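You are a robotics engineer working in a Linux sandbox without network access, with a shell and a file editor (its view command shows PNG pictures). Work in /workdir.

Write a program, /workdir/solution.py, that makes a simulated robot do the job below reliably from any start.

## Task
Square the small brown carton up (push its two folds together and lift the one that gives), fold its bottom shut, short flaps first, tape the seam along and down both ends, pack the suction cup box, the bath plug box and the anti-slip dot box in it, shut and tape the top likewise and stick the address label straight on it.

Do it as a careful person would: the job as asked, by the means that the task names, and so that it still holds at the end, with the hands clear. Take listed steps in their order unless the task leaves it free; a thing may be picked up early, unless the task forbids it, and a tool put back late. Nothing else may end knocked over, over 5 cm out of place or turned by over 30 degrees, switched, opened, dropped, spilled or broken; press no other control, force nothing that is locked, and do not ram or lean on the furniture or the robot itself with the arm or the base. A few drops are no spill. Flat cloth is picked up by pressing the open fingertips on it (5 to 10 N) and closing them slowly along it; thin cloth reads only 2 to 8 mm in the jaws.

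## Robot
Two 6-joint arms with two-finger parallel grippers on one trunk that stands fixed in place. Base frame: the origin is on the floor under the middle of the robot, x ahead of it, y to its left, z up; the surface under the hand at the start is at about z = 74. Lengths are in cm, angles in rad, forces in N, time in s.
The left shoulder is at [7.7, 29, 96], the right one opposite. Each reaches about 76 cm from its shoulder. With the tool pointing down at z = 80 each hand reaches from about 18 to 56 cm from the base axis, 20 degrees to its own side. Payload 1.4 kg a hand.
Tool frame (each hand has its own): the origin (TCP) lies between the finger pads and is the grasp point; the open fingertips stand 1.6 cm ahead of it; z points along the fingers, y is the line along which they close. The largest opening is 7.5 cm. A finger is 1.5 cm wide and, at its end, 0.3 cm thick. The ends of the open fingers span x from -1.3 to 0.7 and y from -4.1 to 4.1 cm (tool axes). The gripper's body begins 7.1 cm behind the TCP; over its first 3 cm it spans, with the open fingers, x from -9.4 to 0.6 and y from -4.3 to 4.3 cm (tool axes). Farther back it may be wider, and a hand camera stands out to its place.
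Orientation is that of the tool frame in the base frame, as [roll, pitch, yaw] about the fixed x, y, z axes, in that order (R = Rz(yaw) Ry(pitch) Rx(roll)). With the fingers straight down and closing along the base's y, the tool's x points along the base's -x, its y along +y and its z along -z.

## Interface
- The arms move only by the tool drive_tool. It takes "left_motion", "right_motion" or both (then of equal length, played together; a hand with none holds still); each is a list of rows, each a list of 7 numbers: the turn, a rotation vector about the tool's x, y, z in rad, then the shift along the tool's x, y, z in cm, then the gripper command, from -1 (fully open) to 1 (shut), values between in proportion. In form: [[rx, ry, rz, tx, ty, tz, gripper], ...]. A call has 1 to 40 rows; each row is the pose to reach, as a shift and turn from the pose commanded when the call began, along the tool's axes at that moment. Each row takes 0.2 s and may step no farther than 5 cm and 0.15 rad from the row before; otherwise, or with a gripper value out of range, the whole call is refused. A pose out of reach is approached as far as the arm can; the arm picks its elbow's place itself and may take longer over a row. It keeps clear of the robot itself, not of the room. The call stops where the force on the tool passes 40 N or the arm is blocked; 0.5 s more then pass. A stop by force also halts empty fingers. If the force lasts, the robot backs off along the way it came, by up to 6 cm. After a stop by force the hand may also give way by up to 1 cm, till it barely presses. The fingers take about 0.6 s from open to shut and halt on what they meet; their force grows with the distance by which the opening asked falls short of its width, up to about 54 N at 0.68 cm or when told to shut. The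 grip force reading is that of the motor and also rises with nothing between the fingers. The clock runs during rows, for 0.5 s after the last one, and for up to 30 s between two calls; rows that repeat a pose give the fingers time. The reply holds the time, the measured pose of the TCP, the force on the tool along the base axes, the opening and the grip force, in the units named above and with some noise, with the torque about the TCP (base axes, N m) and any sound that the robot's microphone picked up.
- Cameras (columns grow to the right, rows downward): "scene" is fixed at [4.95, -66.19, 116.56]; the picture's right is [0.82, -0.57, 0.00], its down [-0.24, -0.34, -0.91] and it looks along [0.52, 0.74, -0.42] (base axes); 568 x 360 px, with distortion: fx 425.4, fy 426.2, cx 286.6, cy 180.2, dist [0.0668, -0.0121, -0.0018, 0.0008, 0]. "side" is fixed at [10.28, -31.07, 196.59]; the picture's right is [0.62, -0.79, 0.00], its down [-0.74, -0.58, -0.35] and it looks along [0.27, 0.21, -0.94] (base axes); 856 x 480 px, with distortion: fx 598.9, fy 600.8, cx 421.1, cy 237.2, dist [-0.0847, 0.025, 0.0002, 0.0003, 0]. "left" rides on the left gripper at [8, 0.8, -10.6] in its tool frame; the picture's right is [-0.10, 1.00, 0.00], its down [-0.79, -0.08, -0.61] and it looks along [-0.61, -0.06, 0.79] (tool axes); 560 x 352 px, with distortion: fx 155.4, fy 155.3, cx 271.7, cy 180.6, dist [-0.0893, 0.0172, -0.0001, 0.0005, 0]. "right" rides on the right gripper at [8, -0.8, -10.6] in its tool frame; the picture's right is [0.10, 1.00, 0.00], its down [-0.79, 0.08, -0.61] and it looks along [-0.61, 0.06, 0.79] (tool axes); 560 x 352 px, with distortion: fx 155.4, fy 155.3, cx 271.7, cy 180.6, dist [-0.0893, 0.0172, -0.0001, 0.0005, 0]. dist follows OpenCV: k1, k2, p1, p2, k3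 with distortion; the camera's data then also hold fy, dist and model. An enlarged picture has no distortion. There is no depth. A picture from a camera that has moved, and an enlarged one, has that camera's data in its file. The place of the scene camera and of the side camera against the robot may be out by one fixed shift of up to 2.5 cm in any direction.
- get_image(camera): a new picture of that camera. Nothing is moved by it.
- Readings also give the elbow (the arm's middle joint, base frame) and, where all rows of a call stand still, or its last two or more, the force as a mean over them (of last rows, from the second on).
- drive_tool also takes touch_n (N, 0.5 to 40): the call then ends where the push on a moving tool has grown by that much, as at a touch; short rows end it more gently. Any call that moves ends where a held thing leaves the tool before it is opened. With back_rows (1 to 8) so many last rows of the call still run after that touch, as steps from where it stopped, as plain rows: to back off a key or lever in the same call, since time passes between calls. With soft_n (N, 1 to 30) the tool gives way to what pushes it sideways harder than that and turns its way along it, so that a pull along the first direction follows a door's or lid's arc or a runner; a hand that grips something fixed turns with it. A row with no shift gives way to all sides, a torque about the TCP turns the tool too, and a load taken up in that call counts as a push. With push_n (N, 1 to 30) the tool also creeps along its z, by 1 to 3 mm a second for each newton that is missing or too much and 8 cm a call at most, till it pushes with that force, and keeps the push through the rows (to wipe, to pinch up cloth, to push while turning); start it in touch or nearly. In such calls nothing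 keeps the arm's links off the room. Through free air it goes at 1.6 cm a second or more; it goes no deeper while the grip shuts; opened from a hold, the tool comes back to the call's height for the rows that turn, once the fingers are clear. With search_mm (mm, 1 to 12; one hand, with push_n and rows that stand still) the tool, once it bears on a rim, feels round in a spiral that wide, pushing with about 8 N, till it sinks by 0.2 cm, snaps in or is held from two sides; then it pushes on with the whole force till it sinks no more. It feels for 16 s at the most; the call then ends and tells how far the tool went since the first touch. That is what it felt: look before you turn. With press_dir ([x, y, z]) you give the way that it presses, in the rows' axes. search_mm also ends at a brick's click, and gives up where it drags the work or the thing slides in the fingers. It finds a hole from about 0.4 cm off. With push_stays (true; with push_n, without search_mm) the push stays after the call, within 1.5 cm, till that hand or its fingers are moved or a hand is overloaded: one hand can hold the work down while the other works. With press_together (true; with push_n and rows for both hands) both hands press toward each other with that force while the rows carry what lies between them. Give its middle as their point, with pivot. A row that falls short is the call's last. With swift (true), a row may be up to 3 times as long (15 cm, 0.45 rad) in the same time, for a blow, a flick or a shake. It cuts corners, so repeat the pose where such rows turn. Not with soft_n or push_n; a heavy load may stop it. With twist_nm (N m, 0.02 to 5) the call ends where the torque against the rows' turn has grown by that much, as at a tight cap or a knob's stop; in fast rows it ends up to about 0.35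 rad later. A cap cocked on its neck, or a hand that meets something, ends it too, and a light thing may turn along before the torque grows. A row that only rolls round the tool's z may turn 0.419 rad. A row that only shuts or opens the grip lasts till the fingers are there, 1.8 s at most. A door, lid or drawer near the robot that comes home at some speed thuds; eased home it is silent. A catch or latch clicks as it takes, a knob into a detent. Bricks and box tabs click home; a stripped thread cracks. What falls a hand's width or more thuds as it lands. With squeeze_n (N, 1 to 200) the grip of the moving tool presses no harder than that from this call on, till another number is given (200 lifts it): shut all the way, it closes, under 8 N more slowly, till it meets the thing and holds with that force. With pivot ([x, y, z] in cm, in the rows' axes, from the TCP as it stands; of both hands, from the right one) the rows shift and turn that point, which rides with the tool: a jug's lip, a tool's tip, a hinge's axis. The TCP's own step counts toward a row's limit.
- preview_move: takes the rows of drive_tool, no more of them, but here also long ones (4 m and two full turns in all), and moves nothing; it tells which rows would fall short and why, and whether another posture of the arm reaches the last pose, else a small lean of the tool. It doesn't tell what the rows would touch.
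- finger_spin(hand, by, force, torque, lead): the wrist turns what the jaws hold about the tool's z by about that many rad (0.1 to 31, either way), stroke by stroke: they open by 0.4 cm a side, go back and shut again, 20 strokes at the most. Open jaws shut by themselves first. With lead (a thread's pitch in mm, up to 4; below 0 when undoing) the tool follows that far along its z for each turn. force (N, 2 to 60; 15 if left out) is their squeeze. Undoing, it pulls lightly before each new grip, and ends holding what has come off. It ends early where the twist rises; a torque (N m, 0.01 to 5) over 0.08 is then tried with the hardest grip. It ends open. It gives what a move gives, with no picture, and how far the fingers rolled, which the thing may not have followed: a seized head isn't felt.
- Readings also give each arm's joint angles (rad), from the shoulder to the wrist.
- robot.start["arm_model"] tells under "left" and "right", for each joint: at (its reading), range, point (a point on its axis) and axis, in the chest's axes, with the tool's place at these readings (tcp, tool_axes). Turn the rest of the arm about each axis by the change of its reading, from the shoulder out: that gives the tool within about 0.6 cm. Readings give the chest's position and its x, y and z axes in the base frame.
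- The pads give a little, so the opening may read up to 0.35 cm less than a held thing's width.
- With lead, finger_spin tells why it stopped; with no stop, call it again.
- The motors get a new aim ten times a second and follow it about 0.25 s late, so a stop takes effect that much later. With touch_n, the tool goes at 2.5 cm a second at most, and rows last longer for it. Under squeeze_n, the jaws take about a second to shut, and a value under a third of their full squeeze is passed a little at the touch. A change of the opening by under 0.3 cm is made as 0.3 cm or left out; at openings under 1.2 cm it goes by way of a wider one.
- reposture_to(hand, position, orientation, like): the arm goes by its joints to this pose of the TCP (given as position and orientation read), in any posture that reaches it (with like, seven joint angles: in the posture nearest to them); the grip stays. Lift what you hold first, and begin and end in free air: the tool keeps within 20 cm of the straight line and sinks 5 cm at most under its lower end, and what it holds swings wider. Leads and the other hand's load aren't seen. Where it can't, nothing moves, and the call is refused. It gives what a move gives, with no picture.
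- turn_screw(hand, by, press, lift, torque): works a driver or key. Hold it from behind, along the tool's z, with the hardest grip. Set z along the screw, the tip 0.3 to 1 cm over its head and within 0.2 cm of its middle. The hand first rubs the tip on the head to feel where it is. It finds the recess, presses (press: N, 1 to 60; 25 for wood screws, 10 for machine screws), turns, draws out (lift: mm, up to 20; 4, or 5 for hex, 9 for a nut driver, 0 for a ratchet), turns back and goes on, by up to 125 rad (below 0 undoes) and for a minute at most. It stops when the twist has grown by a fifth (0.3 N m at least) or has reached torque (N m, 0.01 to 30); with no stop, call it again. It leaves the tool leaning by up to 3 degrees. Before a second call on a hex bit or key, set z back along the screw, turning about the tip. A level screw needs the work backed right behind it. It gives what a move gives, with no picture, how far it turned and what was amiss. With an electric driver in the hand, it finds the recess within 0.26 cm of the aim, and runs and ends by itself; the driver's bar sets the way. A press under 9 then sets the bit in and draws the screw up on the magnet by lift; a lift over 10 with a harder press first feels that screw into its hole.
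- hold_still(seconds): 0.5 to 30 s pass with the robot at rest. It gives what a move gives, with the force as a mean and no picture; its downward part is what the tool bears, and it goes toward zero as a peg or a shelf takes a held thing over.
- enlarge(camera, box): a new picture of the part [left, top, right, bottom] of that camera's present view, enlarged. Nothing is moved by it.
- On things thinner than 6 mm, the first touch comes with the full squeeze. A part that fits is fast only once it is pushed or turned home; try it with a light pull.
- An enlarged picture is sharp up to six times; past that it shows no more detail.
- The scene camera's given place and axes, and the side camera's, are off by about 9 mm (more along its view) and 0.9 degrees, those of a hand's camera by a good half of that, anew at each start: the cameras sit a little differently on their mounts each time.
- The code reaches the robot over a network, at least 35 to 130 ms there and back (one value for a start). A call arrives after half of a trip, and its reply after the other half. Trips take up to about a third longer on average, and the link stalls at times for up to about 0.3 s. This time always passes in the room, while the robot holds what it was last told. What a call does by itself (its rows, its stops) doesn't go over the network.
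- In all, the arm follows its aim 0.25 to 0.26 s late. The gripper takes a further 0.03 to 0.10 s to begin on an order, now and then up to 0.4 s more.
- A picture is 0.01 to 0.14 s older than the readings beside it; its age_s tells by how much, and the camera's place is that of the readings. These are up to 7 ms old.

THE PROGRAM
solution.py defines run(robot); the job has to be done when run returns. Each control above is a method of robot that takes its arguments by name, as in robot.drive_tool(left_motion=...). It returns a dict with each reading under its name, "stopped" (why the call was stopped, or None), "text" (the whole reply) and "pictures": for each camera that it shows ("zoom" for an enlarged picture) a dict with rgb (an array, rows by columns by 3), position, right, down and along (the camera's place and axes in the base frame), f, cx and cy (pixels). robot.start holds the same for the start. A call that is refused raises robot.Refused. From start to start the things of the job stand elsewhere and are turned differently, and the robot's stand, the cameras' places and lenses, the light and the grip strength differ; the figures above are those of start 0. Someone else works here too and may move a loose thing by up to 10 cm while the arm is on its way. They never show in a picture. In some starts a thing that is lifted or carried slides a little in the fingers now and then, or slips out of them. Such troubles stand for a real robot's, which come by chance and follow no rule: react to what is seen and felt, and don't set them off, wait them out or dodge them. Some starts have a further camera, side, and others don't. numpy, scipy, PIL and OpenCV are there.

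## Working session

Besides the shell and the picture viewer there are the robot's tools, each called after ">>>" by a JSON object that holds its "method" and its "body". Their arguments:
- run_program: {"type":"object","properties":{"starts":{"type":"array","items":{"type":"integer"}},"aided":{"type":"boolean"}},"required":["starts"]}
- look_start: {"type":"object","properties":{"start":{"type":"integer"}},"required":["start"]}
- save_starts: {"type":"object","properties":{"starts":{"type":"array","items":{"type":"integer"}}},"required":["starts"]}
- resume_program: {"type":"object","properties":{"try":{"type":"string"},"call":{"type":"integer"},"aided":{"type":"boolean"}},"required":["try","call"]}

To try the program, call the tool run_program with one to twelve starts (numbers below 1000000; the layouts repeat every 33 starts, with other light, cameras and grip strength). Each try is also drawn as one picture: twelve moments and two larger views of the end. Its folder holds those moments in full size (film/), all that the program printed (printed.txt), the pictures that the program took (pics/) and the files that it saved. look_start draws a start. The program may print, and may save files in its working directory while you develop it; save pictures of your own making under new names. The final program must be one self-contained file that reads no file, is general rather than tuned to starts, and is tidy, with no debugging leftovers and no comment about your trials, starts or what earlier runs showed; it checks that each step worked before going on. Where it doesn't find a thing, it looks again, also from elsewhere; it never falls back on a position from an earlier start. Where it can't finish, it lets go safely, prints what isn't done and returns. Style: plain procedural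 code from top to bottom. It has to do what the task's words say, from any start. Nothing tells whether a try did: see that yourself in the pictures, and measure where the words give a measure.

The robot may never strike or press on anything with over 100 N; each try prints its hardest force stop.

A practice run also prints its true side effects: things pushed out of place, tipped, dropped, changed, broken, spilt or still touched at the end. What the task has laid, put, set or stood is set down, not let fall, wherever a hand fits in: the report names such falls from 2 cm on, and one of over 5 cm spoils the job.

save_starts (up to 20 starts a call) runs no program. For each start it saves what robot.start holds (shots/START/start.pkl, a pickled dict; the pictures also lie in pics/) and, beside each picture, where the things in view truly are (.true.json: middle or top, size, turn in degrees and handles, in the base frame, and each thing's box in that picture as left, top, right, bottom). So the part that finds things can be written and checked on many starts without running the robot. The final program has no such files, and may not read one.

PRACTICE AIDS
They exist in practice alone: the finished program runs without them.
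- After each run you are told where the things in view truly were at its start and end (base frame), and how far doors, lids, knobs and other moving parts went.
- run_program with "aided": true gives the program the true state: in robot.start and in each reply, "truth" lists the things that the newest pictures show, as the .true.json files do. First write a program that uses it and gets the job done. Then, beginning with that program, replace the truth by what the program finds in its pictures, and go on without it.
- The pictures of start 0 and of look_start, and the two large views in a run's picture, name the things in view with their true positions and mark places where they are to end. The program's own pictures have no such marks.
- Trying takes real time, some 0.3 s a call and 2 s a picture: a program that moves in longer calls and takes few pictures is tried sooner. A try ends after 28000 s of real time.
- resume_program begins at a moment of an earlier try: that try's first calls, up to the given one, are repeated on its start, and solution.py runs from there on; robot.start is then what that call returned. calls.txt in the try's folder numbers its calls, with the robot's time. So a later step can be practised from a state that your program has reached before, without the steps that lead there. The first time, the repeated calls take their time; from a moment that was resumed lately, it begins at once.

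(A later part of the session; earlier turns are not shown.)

```bash
cd /workdir && cat src/60_tape.py src/65_pack.py src/70_label.py
```

```text
# ---------------------------------------------------------------- taping
# The gun's frame: origin in the middle of the roll, x toward the nose, z along the roll's axis (up as it lies).

ROLLER, ROLLER_RADIUS = vec(10.55, -5.86, 0), 1.15
TAPE_DOWN = 5.5  # the tape goes so far down the ends
GUN_CENTRE, GUN_WEIGHT = vec(-1.5, -1, 0), 4.5
GUN_BALLS = np.array([(10.4, -5.6, z, 1.3) for z in (-1.4, 1.4)] + [(8, -4.3, z, 1.6) for z in (-1.2, 1.2)] + [(5.5, -3, 0, 2.7)]
                     + [(3.4 * cos(a), 3.4 * sin(a), z, 2.1) for a in range(0, 360, 45) for z in (-0.8, 0.8)]
                     + [(x, -2.8, 0, 1.8) for x in (-8, -11, -14, -17)])


def gun_frame(numbers):
    return on_table(numbers, 2.9)


def gun_shape(numbers):
    G = gun_frame(numbers)
    return [block(G, (11, 11, 5.8)), block(G @ frame(None, (7, -3.8, 0)), (9.5, 6.5, 5.8)), block(G @ frame(None, (-12, -2.8, 0)), (13, 2.4, 5.8))]


def gun_grip(way, lean, x=-8.0):
    """Tool pose on the gun's handle; the hand's camera is over the roll (way 1) or away from it (way -1)."""
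    return tool((x, -2.8, -0.5), (sin(lean), 0, -cos(lean)), (way, 0, 0))


def take_gun(robot, grip):
    G = gun_frame(numbers_of("gun"))
    T = G @ grip
    travel(robot, "right", shifted(T, -T[:3, 2] * 6), gap_command(6))
    move(robot, "right", T, cm=1.5)
    set_grip(robot, "right", SHUT, 5)
    S["held"] = inv(G) @ S["pose"]["right"]
    S["load"]["right"] = gun_load(S["held"])
    del S["things"]["gun"]
    move(robot, "right", gun_aim(G), gun_aim(shifted(G, UP * 5)))


def gun_load(grip):
    return np.column_stack([at(inv(grip), GUN_BALLS[:, :3]), GUN_BALLS[:, 3]])


def gun_aim(G, force=(0, 0, 0)):
    """The pose to command so that the held gun stands at G and its roller pushes with a force."""
    T, roller = G @ S["held"], at(G, ROLLER)
    return bearing("right", T, vec(*force) + UP * GUN_WEIGHT, at(inv(T), roller), cross(at(G, GUN_CENTRE) - roller, UP * GUN_WEIGHT) / 100)


def lay_gun(robot, numbers):
    G = gun_frame(numbers)
    travel(robot, "right", gun_aim(shifted(G, UP * 5)))
    move(robot, "right", gun_aim(shifted(G, UP * 0.5)), G @ S["held"], cm=1.2)
    set_grip(robot, "right", gap_command(6))
    S["load"].pop("right")
    add_thing("gun", gun_shape, numbers)
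    move(robot, "right", shifted(S["aim"]["right"], -S["aim"]["right"][:3, 2] * 6))


def seam_frame(C):
    """Origin in the middle of the shut flaps, x along the seam to the left, z up."""
    along = C[:3, 1] * np.sign(C[1, 1])
    return frame(turn(UP, yaw_of(along)), at(C, (0, 0, (HIGH + CARD) / 2)))


def rolling(B, along, height, tilt):
    """The gun with its roller's axis at a place in the seam's frame; tilt 0 has the nose down, more has it forward."""
    x, y = vec(sin(tilt), 0, -cos(tilt)), vec(-cos(tilt), 0, -sin(tilt))
    R = np.column_stack([x, y, cross(x, y)])
    return B @ frame(R, vec(along, 0, height) - R @ ROLLER)


def straddle(B, hold, height):
    along, lean, sign = hold
    return B @ tool((along, 0, height), (-sin(lean), 0, -cos(lean)), (sign, 0, 0), TIP)


def hold_flaps(robot, B):
    """Press both long flaps shut with the left hand, a fingertip on each."""
    far, near = room("carton"), packed(parts_of("carton"))
    gun = balls("right", rolling(B, 0, ROLLER_RADIUS, 0) @ gun_grip(1, 10), 2.2, gun_load(gun_grip(1, 10)))
    options = []
    for hold in [(along, lean, sign) for along in (6, 8) for lean in range(0, 51, 10) for sign in (1, -1)]:
        spare = min(margin("left", straddle(B, hold, 7), far, near, 7.5), margin("left", straddle(B, hold, 0), far, None, 3))
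        if spare > 0:
            options.append((min(spare, 1.5, between(gun, balls("left", straddle(B, hold, 0), 3)) / 2) - hold[1] / 100, hold))
    worth, hold = max(options)
    log("! hold", worth, hold)
    travel(robot, "left", straddle(B, hold, 7), OPEN)
    move(robot, "left", straddle(B, hold, 4), bearing("left", straddle(B, hold, 2.5), -UP * 8), cm=1)
    drive(robot, {"left": line(S["aim"]["left"], bearing("left", straddle(B, hold, 0), -UP * 15), least=8)}, {"left": gap_command(3)})
    return hold


def beside(B, hold, height):
    """The left hand's two fingertips on the far flap, clear of the gun's lane."""
    along, out, sign, splay, lean = hold
    return B @ tool((along, -out, height), (-sin(lean), sin(splay) * cos(lean), -cos(splay) * cos(lean)), (0, sign, 0), TIP)


def plan_beside(B, guns):
    """The hold beside the lane that keeps farthest from the gun's poses and the room."""
    far, near, options = room("carton"), packed(parts_of("carton")), []
    right = np.vstack([balls("right", G @ S["held"], 2.2, S["load"]["right"]) for G in guns])
    for hold in [(along, out, sign, splay, lean) for along in (0, 3, 6) for out in (5, 6) for sign in (1, -1) for splay in (15, 30, 45) for lean in (0, 15, 30, 45)]:
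        T = beside(B, hold, 0)
        spare = margin("left", T, far, near, 0.0)
        if spare > 0.3:
            spare = min(spare + 0.5, margin("left", beside(B, hold, 4), far, near, 0.0) + 0.5, between(right, balls("left", T, 0.0)), 2.0)
            options.append((spare - hold[1] / 3 - (hold[3] + hold[4]) / 100, spare, hold))
    return max(options, default=(0, -9, None))[1:]


def tape_seam(robot):
    """Run the gun up the right end, along the seam and down the left end, while the left hand holds the flaps shut."""
    r, edge = ROLLER_RADIUS, LONG / 2 + CARD + ROLLER_RADIUS
    hold = hold_flaps(robot, seam_frame(carton()[0]))
    numbers_of("carton")[4:] = 90
    look(robot, "carton")
    B = seam_frame(carton()[0])
    S["B"] = B  #DEV

    def roll(*keys, cm=1.0):
        move(robot, "right", *[gun_aim(rolling(B, *key[:3]), B[:3, 0] * key[3] + UP * key[4]) for key in keys], cm=cm, rad=0.08)
        gun_state(robot, "roll")  #DEV

    travel(robot, "right", gun_aim(rolling(B, -edge - 3.5, -TAPE_DOWN, 0)))
    checkpoint(robot, "ready%d" % S["lower flaps"])  #DEV
    roll((-edge - 1, -TAPE_DOWN, 0, 0, 0))
    snap(robot, "near", at(B, (-11, 0, -3)), 14)  #DEV
    roll((-edge, -TAPE_DOWN, 0, 7, 0))
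    roll((-edge, -2.5, 0, 7, 1), (-edge, 0, 0, 6, 1), (0.3 * r - edge, 0.7 * r, 0, 4, -3), (r - edge, r, 0, 3, -7))
    roll((-3, r, 0, 2, -7))
    snap(robot, "top", at(B, (-8, 0, -3)), 14)  #DEV
    move(robot, "left", straddle(B, hold, 1), straddle(B, hold, 7))
    hold = plan_beside(B, [rolling(B, *key) for key in ((-3, r, 0), (2, r, -20), (8, r, -48), (edge, 0, -48), (edge, -6, -48), (edge + 2, -6, -25))])[1]
    travel(robot, "left", beside(B, hold, 4), SHUT)
    move(robot, "left", beside(B, hold, 0), bearing("left", beside(B, hold, 0), -UP * 12), cm=1)
    roll((2, r, -20, 0, -7), (8, r, -48, 0, -7))
    roll((edge + 0.5, r, -48, 0.5, -7))
    move(robot, "left", bearing("left", beside(B, hold, 0), -UP * 15 + B[:3, 0] * 3))
    roll((edge, -1.5, -48, -2, 0), (edge, -2, -48, -6, -1), cm=0.7)
    roll((edge, -TAPE_DOWN, -48, -6, -1), cm=0.7)
    snap(robot, "down", at(B, (8, 0, 0)), 25)  #DEV
    roll((edge + 0.5, -TAPE_DOWN, -48, 0, 0))
    roll(*[(edge + 0.8 + (tilt + 48) / 22, -TAPE_DOWN, tilt, 0, 0) for tilt in (-38, -28, -18)], (edge + 10, -TAPE_DOWN, -18, 0, 0))
    move(robot, "left", beside(B, hold, 4))
    roll((edge + 8, 8, 0, 0, 0), cm=3)
# ---------------------------------------------------------------- packing
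# The short flaps swing deep into the carton, so the boxes go in its middle: two side by side, the shortest on the lowest.

PACKING = {  # how far from the middle, away from the arm; how high; by how much the hand is tilted toward the arm
    "suction cup box": (-3.2, 0.0, -2), "anti-slip dot box": (3.6, 0.0, 18), "bath plug box": (3.6, 2.6, 10)}
PACKING_GRIP = (0.3, 4, 0)  # with a box held so, the hand and its camera fit between the short flaps


def box_grip(name, sign, along, lean, tilt):
    """Tool pose across a box, in the frame of its foot."""
    height = GOODS[name][1][2] - 0.2 - abs(lean) / 90
    return frame(turn((1, 0, 0), tilt), (sign * along, 0, height)) @ tool((0, 0, 0), (sign * sin(lean), 0, -cos(lean)), (sign, 0, 0))


def box_balls(name, F):
    size = vec(*GOODS[name][1])
    points = [(x * (size[0] - size[2]) / 2, y * (size[1] - size[2]) / 2, size[2] / 2) for x in (-1, -0.5, 0, 0.5, 1) for y in (-1, 1)]
    return np.column_stack([at(F, points), np.full(len(points), size[2] * 0.6)])


def grip_room(hand, F, grip, far):
    return min(margin(hand, shifted(F @ grip, UP * up), far, None, 7.5) for up in (0, 5))


def stowing(C, hand, name, way):
    """A box's foot on its way in: over the carton, in its middle, over its place and there."""
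    (across, height, tilt), out = PACKING[name], np.sign(C[:3, 0] @ (C[:3, 3] - ARM_BASE[hand]))
    raised = GOODS[name][1][1] / 2 * sin(abs(tilt))
    steps = ((0, 18.5, 0), (0, 4.8, 0), (across, 4.2 + raised, tilt), (across, height + raised + 0.3, tilt))
    return [C @ frame(turn((0, -out, 0), tilt) @ turn(UP, 90 * way), (out * x, 0, z + 1.5 * CARD - HIGH / 2)) for x, z, tilt in steps]


def plan_stowing(C):
    """The room to spare for the hand that reaches best into the carton, that hand, and the end that its camera is to face."""
    far, near, options = room("carton", *GOODS), packed(carton_blocks(C, 90)), []
    for hand, way in product(HANDS, (1, -1)):
        poses = [F @ box_grip(name, 1, *PACKING_GRIP) for name in PACKING for F in stowing(C, hand, name, way)]
        spare = min(margin(hand, T, far) for T in poses)
        options.append((min([spare] + [margin(hand, T, far, near, 5.0, FINGERS) + 1 for T in poses if spare > 0]), hand, way))
    return max(options)


def take_box(robot, hand, name, grip):
    """Pick a box up; gives the hand's pose in the frame of the box's foot."""
    F = on_table(numbers_of(name))
    travel(robot, hand, shifted(F @ grip, UP * 5), OPEN)
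    settle(robot, hand, F @ grip)
    set_grip(robot, hand, SHUT, 6, squeeze_n=12)
    state(robot, "gripped", [hand]); tr(robot, name)  #DEV
    held = inv(F) @ S["pose"][hand]
    held[:3, :3], held[1, 3] = grip[:3, :3], 0.0
    S["load"][hand] = box_balls(name, inv(held))
    del S["things"][name]
    move(robot, hand, shifted(S["aim"][hand], UP * 5))
    return held


def pass_box(robot, name, places):
    """Set a box down with the left hand on the best of some places, which come with a liking each."""
    far, best = room(name, "table"), (-9.0,)
    for key in product((1, -1), (0,), (0, 15, -15, 30, -30, -45, -60), (0, 15, -15)):
        grip, cost = box_grip(name, *key), abs(key[2]) / 60 + abs(key[3]) / 15
        start = min(2.0, grip_room("left", on_table(numbers_of(name)), grip, far))
        for place, liking in places:
            if start > 0 and start + liking - cost > best[0]:
                spare = min(start, grip_room("left", on_table(place), grip, far))
                if spare > 0 and spare + liking - cost > best[0]:
                    best = spare + liking - cost, grip, place
    if len(best) == 1:
        raise Failed("the %s is out of reach" % name)
    _, grip, place = best
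    log("! pass", name, best[0], place)  #DEV
    T = on_table(place) @ take_box(robot, "left", name, grip)
    travel(robot, "left", shifted(T, UP * 5))
    settle(robot, "left", T)
    del S["load"]["left"]
    set_grip(robot, "left", OPEN, squeeze_n=200)
    add_thing(name, goods_shape(name), place)
    move(robot, "left", shifted(T, UP * 5))
    park(robot, "left")


def packing_hold(hand, name, place):
    """The room to spare for taking a box from a place into the carton, and the way round that gives it."""
    far = room(name, "table")
    return max((min(2.0, grip_room(hand, on_table(place), box_grip(name, sign, *PACKING_GRIP), far)), sign) for sign in (1, -1))


def pack_box(robot, name):
    _, hand, way = plan_stowing(carton()[0])
    if packing_hold(hand, name, numbers_of(name))[0] < 0.7:
        places = [(place, packing_hold(hand, name, place)[0]) for place in product(range(26, 47, 4), range(-12, 25, 4), range(0, 180, 30))
                  if distances(box_balls(name, on_table(place)), room(name, "table")).min() > 2 and over_table(place) > 4]
        pass_box(robot, name, [(place, spare) for place, spare in places if spare > 1.2])
        look(robot, name)
    sign = packing_hold(hand, name, numbers_of(name))[1]
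    grip = frame(turn(UP, 90 - 90 * sign)) @ take_box(robot, hand, name, box_grip(name, sign, *PACKING_GRIP))
    poses = [F @ grip for F in stowing(carton()[0], hand, name, way)]
    travel(robot, hand, poses[0])
    snap(robot, "over", size=30, cams=("scene", hand))  #DEV
    move(robot, hand, *poses[1:3], cm=1.5)
    settle(robot, hand, poses[3])
    state(robot, "in", [hand]); tr(robot, name); snap(robot, "in", size=20, cams=("side", hand))  #DEV
    del S["load"][hand]
    set_grip(robot, hand, gap_command(GOODS[name][1][1] + 0.9), squeeze_n=200)
    move(robot, hand, shifted(poses[3], UP * 3), *poses[1::-1], cm=2)
    tr(robot, *GOODS)  #DEV
# ---------------------------------------------------------------- the label
# The label's frame: origin in its middle, x from its free end into the feeder, z out of its printed face.

LABEL_LONG, LABEL_WIDE, FEEDER_HIGH = 10.0, 6.0, 7.5
LABEL_HELD = 1.4  # so much of its end lies between the fingers


def feeder_shape(numbers):
    L = on_table(numbers, FEEDER_HIGH)
    return [block(L @ frame(None, (0, 0, 0.02)), (LABEL_LONG, LABEL_WIDE, 0.04), "white"), block(L @ frame(None, (3.8, 0, -FEEDER_HIGH / 2)), (11, 12, FEEDER_HIGH), "dark")]


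def label_grip(sign, lean, swing, straight=False):
    """Tool pose on the label's end, which it bends by `lean` until the label is free and lies straight."""
    z = vec(cos(swing), sin(swing), 0)
    return frame(turn((0, 1, 0), 0 if straight else lean), (LABEL_HELD - LABEL_LONG / 2, 0, 0)) @ tool((0, 0, 0), z, sign * cross(UP, z), TIP)


def laying(P, key, rise):
    """The left hand while the label's far end is at its place P and the label rises to the fingers at an angle."""
    start = vec(LABEL_HELD - LABEL_LONG / 2, 0, 0)
    lifted = vec(LABEL_LONG / 2, 0, 0) + (LABEL_LONG - LABEL_HELD) * vec(-cos(rise), 0, sin(rise))
    return P @ shifted(label_grip(key[0], 30, key[2]), lifted - start)


def plan_label(B):
    """The room to spare, the grip and the label's place on the carton's top, square to its edges."""
    L, far, best = on_table(numbers_of("feeder"), FEEDER_HIGH), room("feeder", "carton"), (-9.0,)
    feeder, box = packed(parts_of("feeder")[1:]), packed([block(shifted(B, -UP * HIGH / 2), (LONG + 2 * CARD, WIDE + 2 * CARD, HIGH))])
    places = [(B @ frame(turn(UP, 180), (0, across, 0)), liking) for across, liking in ((3.1, 0), (-3.1, -0.3))] + [(B @ frame(turn(UP, -90)), -1.0)]
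    for key in product((1, -1), (15, 25, 35, 45, 55), (0, 15, -15, 30, -30)):
        T = L @ label_grip(*key)
        start = min(2.0, margin("left", T, far, feeder, 3.0), margin("left", shifted(T, -L[:3, 0] * 4), far, feeder, 3.0))
        for P, liking in places if start > 0 else ():
            spare = min([start] + [margin("left", laying(P, key, rise), far, box, 1.2) for rise in (8, 50)])
            worth = spare + liking - key[1] / 40 - abs(key[2]) / 30
            if spare > 0 and worth > best[0]:
                best = worth, key, P
    return best


def stroking(P, key, along, across=0.0, height=0.0):
    """The right hand's fingertips side by side on the label."""
    return P @ tool((along, across, height), (-sin(key[1]), sin(key[2]), -cos(key[1])), (key[0], 0, 0), TIP)


def stick_label(robot):
    plan = plan_label(seam_frame(carton()[0]))
    if len(plan) == 1:
        raise Failed("the label or its place is out of reach")
    (_, key, P), L = plan, on_table(numbers_of("feeder"), FEEDER_HIGH)
    far, near, left = room("carton"), packed(parts_of("carton")), balls("left", laying(P, key, 8), 1.2)
    presses = [(min(2.0, *[margin("right", stroking(P, press, along), far, near, 4.0) for along in (4.5, -4.5)]), press) for press in product((1, -1), (-15, 0, 15, 30), (0, 20, -20))]
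    worth, press = max((min(spare, between(left, balls("right", stroking(P, press, 0), 2.0))) - (abs(press[1] - 15) + abs(press[2])) / 40, press) for spare, press in presses if spare > -1)
    log("! label", plan[:2], worth, press)  #DEV
    T = L @ label_grip(*key)
    travel(robot, "left", shifted(T, -L[:3, 0] * 4), gap_command(3))
    settle(robot, "left", T)
    set_grip(robot, "left", SHUT, 5)
    state(robot, "pinched", ["left"]); tr(robot, "address"); snap(robot, "pinched", L[:3, 3], 12, ("scene", "left"))  #DEV
    S["load"]["left"] = np.array([(*at(inv(label_grip(*key, True)), (x, y, 0)), 1.2) for x in (-2, 1, 4) for y in (-2, 2)])
    move(robot, "left", shifted(T, UP * 2), shifted(T, UP * 5 - L[:3, 0]), shifted(T, UP * 10 - L[:3, 0] * 5), cm=0.7)
    state(robot, "peeled", ["left"]); tr(robot, "address"); snap(robot, "peeled", L[:3, 3] + UP * 5, 14, ("scene", "left")); checkpoint(robot, "peeled")  #DEV
    travel(robot, "left", shifted(laying(P, key, 30), UP * 4))
    tr(robot, "address"); snap(robot, "over", P[:3, 3], 14)  #DEV
    settle(robot, "left", shifted(laying(P, key, 30), UP * 1.5))
    move(robot, "left", *[laying(P, key, rise) for rise in (30, 20, 10)], cm=0.6)
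    tr(robot, "address"); snap(robot, "laid", P[:3, 3], 14)  #DEV
    travel(robot, "right", stroking(P, press, 3.5, 0, 3), gap_command(2))

    def stroke(*alongs):
        move(robot, "right", *[bearing("right", stroking(P, press, along), -UP * 7) for along in alongs], cm=0.8)

    stroke(3.5, 0.5)
    tr(robot, "address"); snap(robot, "pressed", P[:3, 3], 14)  #DEV
    del S["load"]["left"]
    set_grip(robot, "left", gap_command(1.3))
    move(robot, "left", shifted(laying(P, key, 10), UP * 0.5 - P[:3, 0] * 4), cm=0.6)
    move(robot, "left", shifted(laying(P, key, 10), UP * 3 - P[:3, 0] * 10))
    tr(robot, "address"); snap(robot, "free", P[:3, 3], 14)  #DEV
    stroke(-4.5)
    move(robot, "right", stroking(P, press, -4.5, 0, 2), stroking(P, press, 4.5, 0, 2), grip=gap_command(2))
    set_grip(robot, "right", gap_command(4.2))
    stroke(4.5, -4.5)
    move(robot, "right", stroking(P, press, -4.5, 0, 5))
    tr(robot, "address"); snap(robot, "done", P[:3, 3], 14, ("scene", "right")); log("want", P[:3, 3], yaw_of(P[:3, 0]))  #DEV
```

```bash
cd /workdir && cat dev.py b.py m.py lab.py dump.py; cat exp/c2.py
```

```text
# ======== DEV HARNESS ========
import pickle, os, time, sys, traceback
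np.set_printoptions(precision=2, suppress=True, linewidth=200)
_LOG = []
DRY = os.environ.get('DRY')
_REC = []
def log(*a):
    _LOG.append(" ".join(("%.2f" % x) if isinstance(x, float) else str(x) for x in a))
class Dev:
    def __init__(self, robot, n=0):
        self.r = robot; self.n = n; self.start = robot.start; self.Refused = robot.Refused
        self.truth = {t["name"].replace("small brown carton ", ""): t for t in robot.start.get("truth", [])}
        self.t = robot.start.get("time", 0)
    def __getattr__(self, name):
        f = getattr(self.r, name)
        def call(**kw):
            self.n += 1
            r = f(**kw)
            if "truth" in r:
                self.truth = {t["name"].replace("small brown carton ", ""): t for t in r["truth"]}
            self.t = r.get("time", self.t)
            _REC.append((self.n, name, {k: v for k, v in kw.items() if "motion" not in k}, {k: v for k, v in r.items() if k != "pictures"}, {h: S["aim"][h].copy() for h in S.get("aim", {})}))
            extra = [l for l in r["text"].split("\n") if l.split(":")[0] not in ("time", "chest position", "chest axes") and not l.startswith(("left_", "right_")) and "joints allow" not in l and "stops so far" not in l]
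            if name not in ("enlarge", "get_image", "preview_move") and extra:
                log("   #%d" % self.n, name, " | ".join(extra)[:260])
            return r
        return call
def state(robot, tag="", hands=HANDS):
    out = "#%d t%.0f %s" % (robot.n, robot.t, tag)
    for h in hands:
        P, A = S["pose"][h], S["aim"][h]
        out += " %s p%s e%s a%.1f F%s g%.1f" % (h[0].upper(), P[:3, 3].round(1), (P[:3, 3] - A[:3, 3]).round(1), math.degrees(apart(P, A)[1]), S["force"][h].round(0).astype(int), S["gap"][h])
    log(out)
def angles(robot):
    T = robot.truth
    g = lambda k: "%4.0f" % T[k]["now"] if k in T else "   ?"
    ins = T.get("inside", {})
    log("     wall", g("left wall"), g("right wall"), "| bot LRFB", *[g(s + " bottom flap") for s in ("left", "right", "front", "back")], "| top", *[g(s + " top flap") for s in ("left", "right", "front", "back")], "| in", ins.get("top"), ins.get("yaw"))
def dev_project(cam, P):
    d = np.atleast_2d(P) - cam["position"]
    z = d @ cam["along"]
    return np.c_[cam["f"] * (d @ cam["right"]) / z + cam["cx"], cam["f"] * (d @ cam["down"]) / z + cam["cy"]], z
def snap(robot, tag, centre=None, size=22, cams=("scene",)):
    for c in cams:
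        if c in HANDS:
            pic = robot.get_image(camera=c)["pictures"][c]
        else:
            cam = S["dev_cams"].get(c)
            if cam is None: continue
            uv, z = dev_project(cam, centre if centre is not None else S["dev_centre"])
            r = cam["f"] * size / z[0]
            H, W = cam["shape"][:2]
            box = [max(0, uv[0, 0] - r), max(0, uv[0, 1] - r * .62), min(W, uv[0, 0] + r), min(H, uv[0, 1] + r * .62)]
            try:
                pic = robot.enlarge(camera=c, box=[int(b) for b in box])["pictures"]["zoom"]
            except robot.Refused as e:
                log("snap refused", e); continue
        cv2.imwrite("s%03d_%s_%s.jpg" % (robot.n, tag, c), pic["rgb"][:, :, ::-1], [cv2.IMWRITE_JPEG_QUALITY, 92])
def checkpoint(robot, tag):
    keep = dict(S, things={k: dict(t, shape=t["shape"].blocks if isinstance(t["shape"], Fixed) else None if k in GOODS else t["shape"].__name__) for k, t in S["things"].items()})
    keep.pop("views", None)
    pickle.dump((robot.n, keep), open("ck_%s.pkl" % tag, "wb"))
    log("== checkpoint", tag, "call", robot.n)
def run(robot):
    t0 = time.time()
    if RESUME:
        n, old = pickle.loads(RESUME)
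        S.clear(); S.update(old)
        S.setdefault("sent", dict(S["aim"])); S.setdefault("lead", {h: np.zeros(6) for h in HANDS}); S.setdefault("play", dict.fromkeys(HANDS, JOINT_PLAY))
        if "skew" not in S: S["skew"] = dict.fromkeys(HANDS, AS_READ); S["read"] = dict(S["pose"]); S.setdefault("things", {})
        for k, t in S["things"].items():
            t["shape"] = goods_shape(k) if t["shape"] is None else globals()[t["shape"]] if isinstance(t["shape"], str) else Fixed(*t["shape"])
        robot = Dev(robot, n)
        if not robot.truth:
            robot.preview_move(left_motion=[[0, 0, 0, 0, 0, 0, S["grip"]["left"]]])
    else:
        begin(robot)
        S["dev_cams"] = {c: dict({k: v for k, v in p.items() if k != "rgb"}, shape=p["rgb"].shape) for c, p in robot.start["pictures"].items()}
        robot = Dev(robot)
    try:
        experiment(robot)
    except Exception:
        log(traceback.format_exc()[-900:])
    log("real time %.0f s, calls %d, sim %.0f s" % (time.time() - t0, robot.n, robot.t))
    open("log.txt", "w").write("\n".join(_LOG) + "\n")
    pickle.dump(_REC, open("rec.pkl", "wb"))
def true_flat(robot):
    ins = robot.truth["inside"]
    R = turn(UP, ins["yaw"] + 90)
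    p = vec(*ins["top"][:2], 74) + R[:, 0] * 4.5
    return frame(R, p)
def hzoom(robot, tag, hand, centre, size):
    pic = robot.get_image(camera=hand)["pictures"][hand]
    cam = {k: np.array(v) for k, v in pic.items() if k != "rgb"}
    uv, z = dev_project(cam, centre)
    r = cam["f"] * size / z[0]
    H, W = pic["rgb"].shape[:2]
    box = [max(0, uv[0, 0] - r), max(0, uv[0, 1] - r * .62), min(W, uv[0, 0] + r), min(H, uv[0, 1] + r * .62)]
    pic = robot.enlarge(camera=hand, box=[int(b) for b in box])["pictures"]["zoom"]
    cv2.imwrite("s%03d_%s_%s.jpg" % (robot.n, tag, hand), pic["rgb"][:, :, ::-1], [cv2.IMWRITE_JPEG_QUALITY, 92])
def tr(robot, *names):
    for k, t in robot.truth.items():
        if any(n in k for n in names): log("     ", *[b for a, b in t.items() if a not in ("box", "size")], *(("in carton", at(inv(C), t["centre"]).round(1)) if k in GOODS and (C := true_carton(robot)[0]) is not None else ()))
def true_carton(robot):
    """true carton in the frame of the first half (z to the true bottom, x to the true back), or of the second"""
    T = robot.truth
    th = T["left wall"]["now"] if "left wall" in T else T["right wall"]["now"] if "right wall" in T else 180 - T["back wall"]["now"] if "back wall" in T else S.get("dev_theta", 90)
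    S["dev_theta"] = th
    a, b, flaps = [], [], {}
    for s, name in enumerate(("back", "front", "left", "right")):
        if name + " wall" in T: a.append(wall(s, th)[0]); b.append(T[name + " wall"]["centre"])
        for e, end in ((1, "bottom"), (-1, "top")):
            t = T.get("%s %s flap" % (name, end))
            if t:
                flaps[s, e] = t["now"]; h, _, d, _, _ = flap(s, th, t["now"], e)
                a += [h, h + d * 3.8]; b += [t["pivot"], t["centre"]]
    a, b = np.array(a), np.array(b)
    if len(a) < 4: log("true_carton: too few parts"); return None, th, flaps
    R = Rotation.align_vectors(b - b.mean(0), a - a.mean(0))[0].as_matrix()
    C = frame(R, b.mean(0) - R @ a.mean(0))
    if S.get("lower flaps"):
        down = S["posture"][2, 2] < -0.9
        return C @ frame(turn((1, 0, 0) if down else (0, 1, 0), 180)), 180 - th, {(((0, 1, 3, 2) if down else (1, 0, 2, 3))[s], -e): v for (s, e), v in flaps.items()}
    return C, th, flaps
def carton_state(robot, tag=""):
    if not robot.truth: return None, 90, {}
    C, th, fl = true_carton(robot)
    g = lambda e: " ".join("%3.0f" % fl[s, e] if (s, e) in fl else "  ?" for s in SIDES)
    low = max([abs(v - S.get("lower flaps", 0)) for (s, e), v in fl.items() if e < 0] + [0])
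    log("  %s wall %.0f | %s |%s" % (tag, th, g(1), " LOW " + g(-1) if low > 6 else ""), *(() if C is None else (C[:3, 3].round(1), "yaw %.0f tip %.0f" % (yaw_of(C[:3, 1]) - 90, math.degrees(math.acos(C[2, 2]))))))
    return C, th, fl
def jmove(robot, hand, *poses, **kw):
    path, A = [], S["aim"][hand]
    for T in poses:
        if slack(hand, T) < 0: log("SLACK", hand, slack(hand, T), joints(hand, T))
        path += joint_path(hand, A, T); A = T
    return drive(robot, {hand: path}, **kw)
def both(robot, L, R, cm=2.5, rad=0.11, **kw):
    pl, pr = [S["aim"]["left"]], [S["aim"]["right"]]
    for A, B in zip(L, R):
        n = max(len(line(pl[-1], A, cm, rad)), len(line(pr[-1], B, cm, rad)))
        pl += line(pl[-1], A, cm, rad, n); pr += line(pr[-1], B, cm, rad, n)
    return drive(robot, {"left": pl[1:], "right": pr[1:]}, **kw)
class Fixed:
    def __init__(self, *blocks): self.blocks = list(blocks)
    def __call__(self, numbers): return self.blocks
def room0():
    S["things"] = {}; S.pop("room", None)
    for name, numbers in (("suction cup box", (30.2, 14.2, -61)), ("bath plug box", (47.3, 17.1, 116)), ("anti-slip dot box", (32.8, 26.1, 164))):
        add_thing(name, goods_shape(name), numbers)
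    for name, b in {"table": block(frame(None, (50, 0, 64)), (200, 200, 20)), "feeder": block(frame(turn(UP, -78), (64.1, 15, 77.7)), (12, 11.8, 7.5)), "wall": block(frame(None, (30, 59, 100)), (200, 20, 200)),
        "leaflet": block(frame(turn(UP, 3) @ turn((0, 1, 0), 27), (66.5, -14, 87)), (1, 42, 30))}.items():
        add_thing(name, Fixed(b), ())
    S.setdefault("load", {})
def true_numbers(robot, tag=""):
    C, th, fl = carton_state(robot, tag)
    if C is None: return None
    R = C[:3, :3] @ S["posture"].T
    old = numbers_of("carton") if "carton" in S["things"] else np.zeros(8)
    if R[2, 2] < 0.95: log("!! posture is off", R[2, 2]); return None
    return vec(C[0, 3], C[1, 3], yaw_of(R[:, 0]), th, *[fl.get((s, 1), old[4 + s]) for s in SIDES])
def see_carton(robot, tag=""):
    n = true_numbers(robot, tag)
    if n is not None and not (DRY and "carton" in S["things"]):
        if "carton" in S["things"]: _LOG[-1] += " off %s" % (numbers_of("carton") - n)[:3].round(1)
        add_thing("carton", carton_shape, n)
def skew0():
    set_skew("left", skew_for("left", [0.4, 0.6, -0.6, -4.0, -1.3, 1.3], vec(0, -0.4, -0.1)))
    set_skew("right", skew_for("right", [0.1, 0, 1.0, -0.2, -0.8, -0.5], vec(0, -0.3, -0.2)))
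def gun_state(robot, tag):
    B = S["B"]; G = inv(B) @ S["pose"]["right"] @ inv(S["held"])
    t = robot.truth.get("blue tape gun", {}); c = at(B @ G, (-3.6, -0.75, 0)); i = robot.truth.get("inside", {})
    log("#%d" % robot.n, tag, "roller", at(G, ROLLER).round(1), "tilt %.0f" % math.degrees(math.atan2(G[0, 0], -G[2, 0])), "axis", G[:3, 2].round(2), "F", (B[:3, :3].T @ S["force"]["right"]).round(0),
        "true-est", (B[:3, :3].T @ (vec(*t["centre"]) - c)).round(1) if t else None, "box", at(inv(B), i["top"]).round(1) if i else None, i.get("yaw"), [k for k in robot.truth if "tape" in k and "gun" not in k])
def look(robot, *names):
    if "carton" in names: see_carton(robot)
    for k in names:
        if k in GOODS and k in robot.truth and not DRY: t = robot.truth[k]; log("      believed - true", numbers_of(k) - (*t["centre"][:2], t["yaw"])); numbers_of(k)[:] = *t["centre"][:2], t["yaw"]
def over_table(p): return p[0] - 24
def look_from(robot, hand, target, side, dist=22):
    best = None
    for R in leanings(75, range(0, 360, 20)):
        v = R @ vec(-0.61, 0, 0.79)
        for d in (dist, dist + 6):
            T = frame(R, target + unit(side) * d - R @ vec(8, 0, -10.6)); w = -v @ unit(side)
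            if w > 0.85 and (best is None or w > best[0]) and margin(hand, T, room(), None, 7.5) > 2 and between(balls(hand, T), standing(other(hand))) > 3: best = w, T
    travel(robot, hand, best[1])
#!/usr/bin/env python3
# usage: b.py exp/NAME.py [RUNNO:CHECKPOINT]  -> builds solution.py for a dev run
import sys,glob,pickle
src="".join(open(f).read()+"\n\n" for f in sorted(glob.glob('/workdir/src/*.py')) if not f.endswith('99_main.py'))
res='RESUME = None\n'; info=dict(start=0,dir=None)
if len(sys.argv)>2:
    r,c=sys.argv[2].split(':'); d=glob.glob(f'/workdir/runs/{int(r):03d}_*')[0]
    b=open(f'{d}/ck_{c}.pkl','rb').read(); res=f'RESUME = {b!r}\n'
    info=dict(start=int(d.split('start')[-1]),dir=d,call=pickle.loads(b)[0])
    print('resume try',d.split('/')[-1],'call',pickle.loads(b)[0])
code=src+open('/workdir/dev.py').read()+res+open(sys.argv[1]).read()
compile(code,'solution.py','exec')
open('/workdir/solution.py','w').write(code)
pickle.dump(info,open('/workdir/v/last_build.pkl','wb'))
#!/usr/bin/env python3
# usage: m.py [RUNNO|-] [glob] [cols] [width] -> prints log, montage of snaps in v/m.jpg
import sys,glob,cv2,numpy as np,os
a=sys.argv[1:]+[None]*4
runs=sorted(glob.glob('/workdir/runs/*'),key=lambda d:int(os.path.basename(d).split('_')[0]))
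d=runs[-1] if a[0] in (None,'-') else glob.glob(f'/workdir/runs/{int(a[0]):03d}_*')[0]
pats=(a[1] or '*').split(',')
fs=sorted({f for p in pats for f in glob.glob(f'{d}/s[0-9]*{p}*.jpg')}); cols=int(a[2] or 3); w=int(a[3] or 520); h=w*5//8
print(d,len(fs),'pictures')
if a[1] is None and os.path.exists(d+'/log.txt'): print(__import__('re').sub(r'\[ ','[',__import__('re').sub(' +',' ',open(d+'/log.txt').read())))
ims=[]
for f in fs:
    im=cv2.resize(cv2.imread(f),(w,h),interpolation=cv2.INTER_AREA); cv2.putText(im,os.path.basename(f)[1:-4],(4,14),0,.5,(0,255,255),1); ims.append(im)
if ims:
    while len(ims)%cols: ims.append(np.zeros_like(ims[0]))
    cv2.imwrite('/workdir/v/m.jpg',np.vstack([np.hstack(ims[i:i+cols]) for i in range(0,len(ims),cols)]),[cv2.IMWRITE_JPEG_QUALITY,90])
# loads src + dev helpers for offline planning tests
import glob,os,pickle
os.environ['DRY']='1'
exec(compile("".join(open(f).read()+"\n\n" for f in sorted(glob.glob('/workdir/src/*.py')))+open('/workdir/dev.py').read(),'all','exec'))
from dump import truth
class Still:
    def __init__(s,n): s.start=pickle.load(open('/workdir/shots/%d/start.pkl'%n,'rb'))
def why(hand,T,far,near,gap,touching):
    q=joints(hand,T)
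    if q is None: return 'reach'
    B=balls(hand,T,gap); d=distances(B,far); n=distances(B[touching:],near) if near else np.array([9])
    return 'q%s far %.1f(%d) near %.1f(%d)'%(q.round(2),d.min(),d.argmin(),n.min(),n.argmin()+touching)
import json,pickle,glob,numpy as np,cv2,os
def truth(n):
    T={}
    for f in glob.glob(f'shots/{n}/pics/*.true.json'):
        for t in json.load(open(f))['things']: T[t['name']]=t
    return T
if __name__=='__main__':
  for n in range(32):
    s=pickle.load(open(f'shots/{n}/start.pkl','rb'))
    T=truth(n)
    print('---',n,list(s['pictures']),s['left_position'],s['right_position'],s['pictures']['scene']['position'],s['pictures']['scene']['rgb'].shape,s['pictures']['left']['rgb'].shape,round(s['pictures']['left']['f']))
    for k,t in T.items():
        if 'flap' in k or 'wall' in k: continue
        print('   ',k,t.get('centre',t.get('top')),t['size'],t['yaw'])
LOOKOUTS = (((27, 24, 104), (15, 6, -30), 0), ((31, 10, 104), (12, -14, -30), 70), ((39, 20, 104), (10, -8, -30), -70),
            ((34, 12, 88), (6, -10, -14), 90), ((42, 24, 90), (1, -4, -16), -20), ((42, 16, 90), (20, -8, -16), -85))
def lookout(hand, point, way, roll):
    mirror = vec(1, 1 if hand == "left" else -1, 1)
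    T = tool(point * mirror - vec(0, 12 * (hand == "right"), 0), way * mirror, (-1, 0, -1))
    return T @ frame(turn(UP, roll * mirror[1]))
def experiment(robot):
    shots = []
    def picture(cam):
        r = robot.get_image(camera=cam); shots.append((cam, r["pictures"][cam], r["truth"], dict(S["read"]), dict(S["gap"])))
    yaw = robot.truth["inside"]["yaw"]
    for k, key in enumerate(LOOKOUTS[:3 if yaw < -125 else 6]):
        if DRY: log("!", k, *[joints(h, lookout(h, *key)) for h in HANDS], min(slack(h, lookout(h, *key)) for h in HANDS), between(*[balls(h, lookout(h, *key), 7.5) for h in HANDS]))
        drive(robot, {h: joint_path(h, S["aim"][h], lookout(h, *key)) for h in HANDS})
        for cam in robot.start["pictures"] if k == 0 else HANDS: picture(cam)
    pickle.dump(shots, open("shots.pkl", "wb"))
```

```bash
cd /workdir && for f in s1 s5 j1 h1; do echo "#### $f"; cat exp/$f.py; done; cat dry.py
```

```text
#### s1
def experiment(robot):
    F = true_flat(robot); S["F"] = F
    S["dev_centre"] = at(F, (0, -8, 6))
    def tp(p, lean, local=TIP):
        return F @ tool(p, (0, sin(lean), -cos(lean)), (-1, 0, 0), local)
    X, u = -1, F[:3, 1]
    both(robot, [tp((X, 13, 8), -35), tp((X, 12.5, -0.8), -35)], [tp((X, -28, 8), 0), tp((X, -27.5, -0.6), 0)], grips={"left": SHUT, "right": SHUT})
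    for f, z in [(3, 0), (10, 1), (16, 2), (21, 2), (25, 2), (29, 2)]:
        L = bearing("left", tp((X, 11.3, 0), -35), -u * f - UP * (3 + f * z / 37)); R = bearing("right", tp((X, -26.3, z), 0), u * f + UP * (f * z / 37 + (2 if z else -2)))
        both(robot, [L], [R], cm=1); state(robot, "push%d" % f)
        if carton_state(robot)[1] > 8: break
    checkpoint(robot, "popped")
    def pair(a, slide, f, lean):
        corner = vec(X, -11 - 15 * cos(a) - slide, 15 * sin(a)); foot = vec(X, 11 - slide, 0)
        d = F[:3, :3] @ unit(corner - foot)
        return bearing("left", tp(foot + vec(0, 0.4, 0), lean), d * f * vec(1, 1, 0) - UP * 3), bearing("right", tp(corner + vec(0, -0.7, -1.2), 0), -d * f * vec(1, 1, 0) - UP * (d[2] * f))
    def stage(keys):
        P = [pair(*k) for k in keys]
        both(robot, [p[0] for p in P], [p[1] for p in P], cm=0.8); state(robot, "a%d" % keys[-1][0]); return carton_state(robot)
    stage([(15, 0.5, 18, -35), (30, 2, 13, -35)])
    stage([(45, 4.4, 9, -35), (60, 7.5, 7, -38)])
    stage([(75, 11, 5, -42), (90, 14, 4, -45), (100, 14, 4, -48)])
    snap(robot, "a100", size=25)
    checkpoint(robot, "a100")
    stage([(85, 14, 1, -48), (70, 14, 0, -48), (55, 14, -1, -48), (45, 14, -3, -48)])
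    move(robot, "right", shifted(S["aim"]["right"], -u * 2 + UP * 7), grip=gap_command(4))
    C, th, _ = carton_state(robot)
    snap(robot, "rest", size=25)
    checkpoint(robot, "rest")
#### s5
def experiment(robot):
    F, th = lying(robot)
    S["dev_centre"] = at(F, (0, 0, 8))
    u = F[:3, 1]
    WING = vec(-3.8, 0, -2.1)
    def corner(a):
        return vec(0, -11 - 15 * cos(a) - 0.35, 0.6 + 15 * sin(a))
    def hook(a, push=0, down=0, off=(0, 0, 0)):
        lean = np.interp(a, (50, 80, 100, 150), (20, 0, -12, -12))
        T = F @ tool(corner(a) + off, (0.3, sin(lean), -cos(lean)), (0, -1, 0), WING)
        return bearing("right", T, u * push - UP * down, WING)
    def stop(f, lean=-50):
        return bearing("left", F @ tool((-2, 11.4, 0), (0, sin(lean), -cos(lean)), (-1, 0, 0), TIP), -u * f - UP * 3)
    def rep(tag):
        state(robot, tag, ["right"]); C, a, _ = carton_state(robot)
        G, _ = lying(robot); log("      corner in tool", at(inv(S["pose"]["right"]) @ G, corner(a)))
    jmove(robot, "right", hook(th, off=(0, -3, 5)))
    both(robot, [stop(1)] * 2, [hook(th, off=(0, -3, 0)), hook(th)], cm=1); rep("on")
    def go(angles):
        move(robot, "right", *[hook(a, np.interp(a, (50, 95, 110), (1, 2.5, 1)), np.interp(a, (50, 85, 100, 120, 150), (0, 1, 7, 6, 4))) for a in angles], cm=0.9); rep("a%d" % angles[-1])
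    go(np.arange(60, 86, 5)); go(np.arange(90, 103, 4))
    snap(robot, "a102", size=25)
    move(robot, "left", F @ tool((-2, 20, 5), (0, -.77, -.64), (-1, 0, 0), TIP), F @ tool((-6, 34, 16), (0, -.6, -.7), (-1, 0, 0), TIP)); rep("alone")
    go(np.arange(106, 123, 4)); go(np.arange(126, 147, 4))
    snap(robot, "a146", size=25)
    checkpoint(robot, "a146")
    move(robot, "right", *[hook(a, 0, 0, (0, -np.interp(a, (80, 140), (1.5, 0)), np.interp(a, (80, 140), (1, 0)))) for a in np.arange(140, 74, -5)], cm=0.9); rep("back")
    move(robot, "right", shifted(S["aim"]["right"], UP * 5 - u * 2)); carton_state(robot)
    robot.hold_still(seconds=6); carton_state(robot)
    snap(robot, "rest", size=25)
    checkpoint(robot, "square")
#### j1
def experiment(robot):
    room0(); S["posture"], S["lower flaps"] = UPSIDE_DOWN, 90
    add_thing("gun", gun_shape, (*S["G"][:2, 3], yaw_of(S["G"][:3, 0])))
    see_carton(robot)
    S["dev_centre"] = vec(42, -10, 84)
    topple_carton(robot, plan_toppling([(vec(x, y, yaw), -abs(yaw - 60) / 60) for x in (41, 43) for y in (-10, -15) for yaw in (45, 60, 75, 90)]))
    see_carton(robot); checkpoint(robot, "lying")
    for h in HANDS: withdraw(robot, h)
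    plan = plan_pinch([(((0, 1, 0), 90, x, y, yaw), -abs(yaw - 35) / 30) for x in (41, 43) for y in (-7, -12) for yaw in (25, 35, 45)], (FAR,), (15, 25, 35, 45))
    log("!", plan)
    if true_numbers(robot) is None and not DRY: return
    carry_by_flap(robot, plan)
    see_carton(robot); snap(robot, "up", size=30); checkpoint(robot, "upright")
#### h1
def experiment(robot):
    skew0()
    C, th, fl = see_carton(robot)
    S["dev_centre"] = vec(40, -14, 90)
    fold_long_flaps(robot, C, th, "bottom", fl)
    C, th, fl = see_carton(robot); checkpoint(robot, "long")
    G = frame(turn(UP, 12), (56.2, -48, 76.9)) @ frame(None, (3.6, 0.75, 0))
    G2 = shifted(turned(G, at(G, (-18, -3, 0)), UP, 36), vec(-3, -2, 0))
    take_gun(robot, G, gun_grip(-1, 25, -8.5)); lay_gun(robot, G2); tr(robot, "gun")
    take_gun(robot, G2, gun_grip(1, 10)); tr(robot, "gun")
    checkpoint(robot, "gun")
    B = S["B"] = seam_frame(C, "bottom")
    S["hold"] = hold_flaps(robot, B); state(robot, "held", ["left"])
    C, th, fl = see_carton(robot)
    S["B"] = B = seam_frame(C, "bottom")
    travel(robot, "right", gun_aim(rolling(B, -16, -5, 0)))
    state(robot, "ready"); snap(robot, "ready", size=30, cams=("scene", "side", "left", "right"))
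    checkpoint(robot, "ready")
#!/usr/bin/env python3
# kinematic dry run of the built solution.py: reports reach problems and crashes
import sys,os,pickle,glob,numpy as np
from scipy.spatial.transform import Rotation as Ro
os.environ['DRY']='1'; ns={}; exec(compile(open('/workdir/solution.py').read(),'solution.py','exec'),ns)
info=pickle.load(open('/workdir/v/last_build.pkl','rb'))
start=pickle.load(open('/workdir/shots/%d/start.pkl'%info['start'],'rb'))
from dump import truth
T=list(truth(info['start']).values())
if info['dir']:
    for r in pickle.load(open(info['dir']+'/rec.pkl','rb')):
        if r[0]<=info['call'] and 'truth' in r[3]: T=r[3]['truth']
start['truth']=T
class R:
    class Refused(Exception): pass
    start=start; n=0; t=0
    def rep(s,P=None):
        S=ns['S']; o=dict(text='',stopped=None,pictures={},time=s.t,truth=T)
        for h in ('left','right'):
            A=(P or {}).get(h,S['sent'][h]); o[h+'_position']=A[:3,3]; o[h+'_orientation']=Ro.from_matrix(A[:3,:3]).as_euler('xyz'); o[h+'_ft_force']=[0,0,0]; o[h+'_finger_gap']=max(2.2,(1-S['grip'][h])*3.75); o[h+'_wrist_torque']=[0,0,0]
        return o
    def drive_tool(s,**k):
        s.n+=1; S=ns['S']; P={}
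        for h in ('left','right'):
            rows=k.get(h+'_motion')
            if rows is None: continue
            last=np.eye(4); worst=(9,)
            for i,r in enumerate(rows):
                D=ns['frame'](Ro.from_rotvec(r[:3]).as_matrix(),r[3:6]); d,a=ns['apart'](last,D); last=D
                if d>5 or a>.15: print('drive',s.n,h,'STEP',i,d,a)
                P[h]=S['sent'][h]@D; q=ns['joints'](h,P[h],ns['AS_READ']); sl=-1 if q is None else ns['slack'](h,ns['arm_chain'](h,q)[0])
                if sl<worst[0]: worst=(sl,i,ns['joints'](h,P[h]),P[h][:3,3])
            if worst[0]<0.05: print('drive',s.n,h,'slack %.2f row %d'%worst[:2],worst[2],worst[3])
        s.t+=len(rows or k.get('left_motion'))*.2+.5
        return s.rep(P)
    def hold_still(s,**k): return s.rep()
    def preview_move(s,**k): return s.rep()
    def get_image(s,camera): return dict(text='',truth=T,pictures={camera:start['pictures'][camera]})
    def enlarge(s,camera,box): return dict(text='',pictures={'zoom':start['pictures'][camera]})
os.makedirs('/tmp/dry',exist_ok=True); os.chdir('/tmp/dry'); ns['run'](R())
L=open('log.txt').read()
print(L[L.index('Traceback'):] if 'Traceback' in L else L[L.index('  File'):] if '  File' in L else "\n".join(l for l in L.split('\n') if l.startswith(('SLACK','real','!'))))
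```

```bash
cd /workdir && mkdir -p old/k && mv k*.py old/k/ && cat > ds.py <<'E'
import pickle,sys,cv2,numpy as np,glob
def load(n): return pickle.load(open(glob.glob(f'/workdir/runs/*_start{n}/shots.pkl')[-1],'rb'))
def sheet(ims,cols,w,out='/workdir/v/m.jpg'):
    h=w*5//8; o=[]
    for im in ims:
        s=min(w/im.shape[1],h/im.shape[0]); r=cv2.resize(im,None,fx=s,fy=s,interpolation=cv2.INTER_AREA); c=np.zeros((h,w,3),np.uint8); c[:min(h,r.shape[0]),:min(w,r.shape[1])]=r[:h,:w]; o.append(c)
    while len(o)%cols: o.append(np.zeros_like(o[0]))
    cv2.imwrite(out,np.vstack([np.hstack(o[i:i+cols]) for i in range(0,len(o),cols)]),[cv2.IMWRITE_JPEG_QUALITY,90])
if __name__=='__main__':
    sh=load(int(sys.argv[1])); print([s[0] for s in sh])
    sheet([s[1]['rgb'][:,:,::-1].copy() for s in sh],4,480)
E
python3 ds.py 33
```

```text
['scene', 'right', 'left', 'side', 'left', 'right', 'left', 'right', 'left', 'right', 'left', 'right', 'left', 'right']
```

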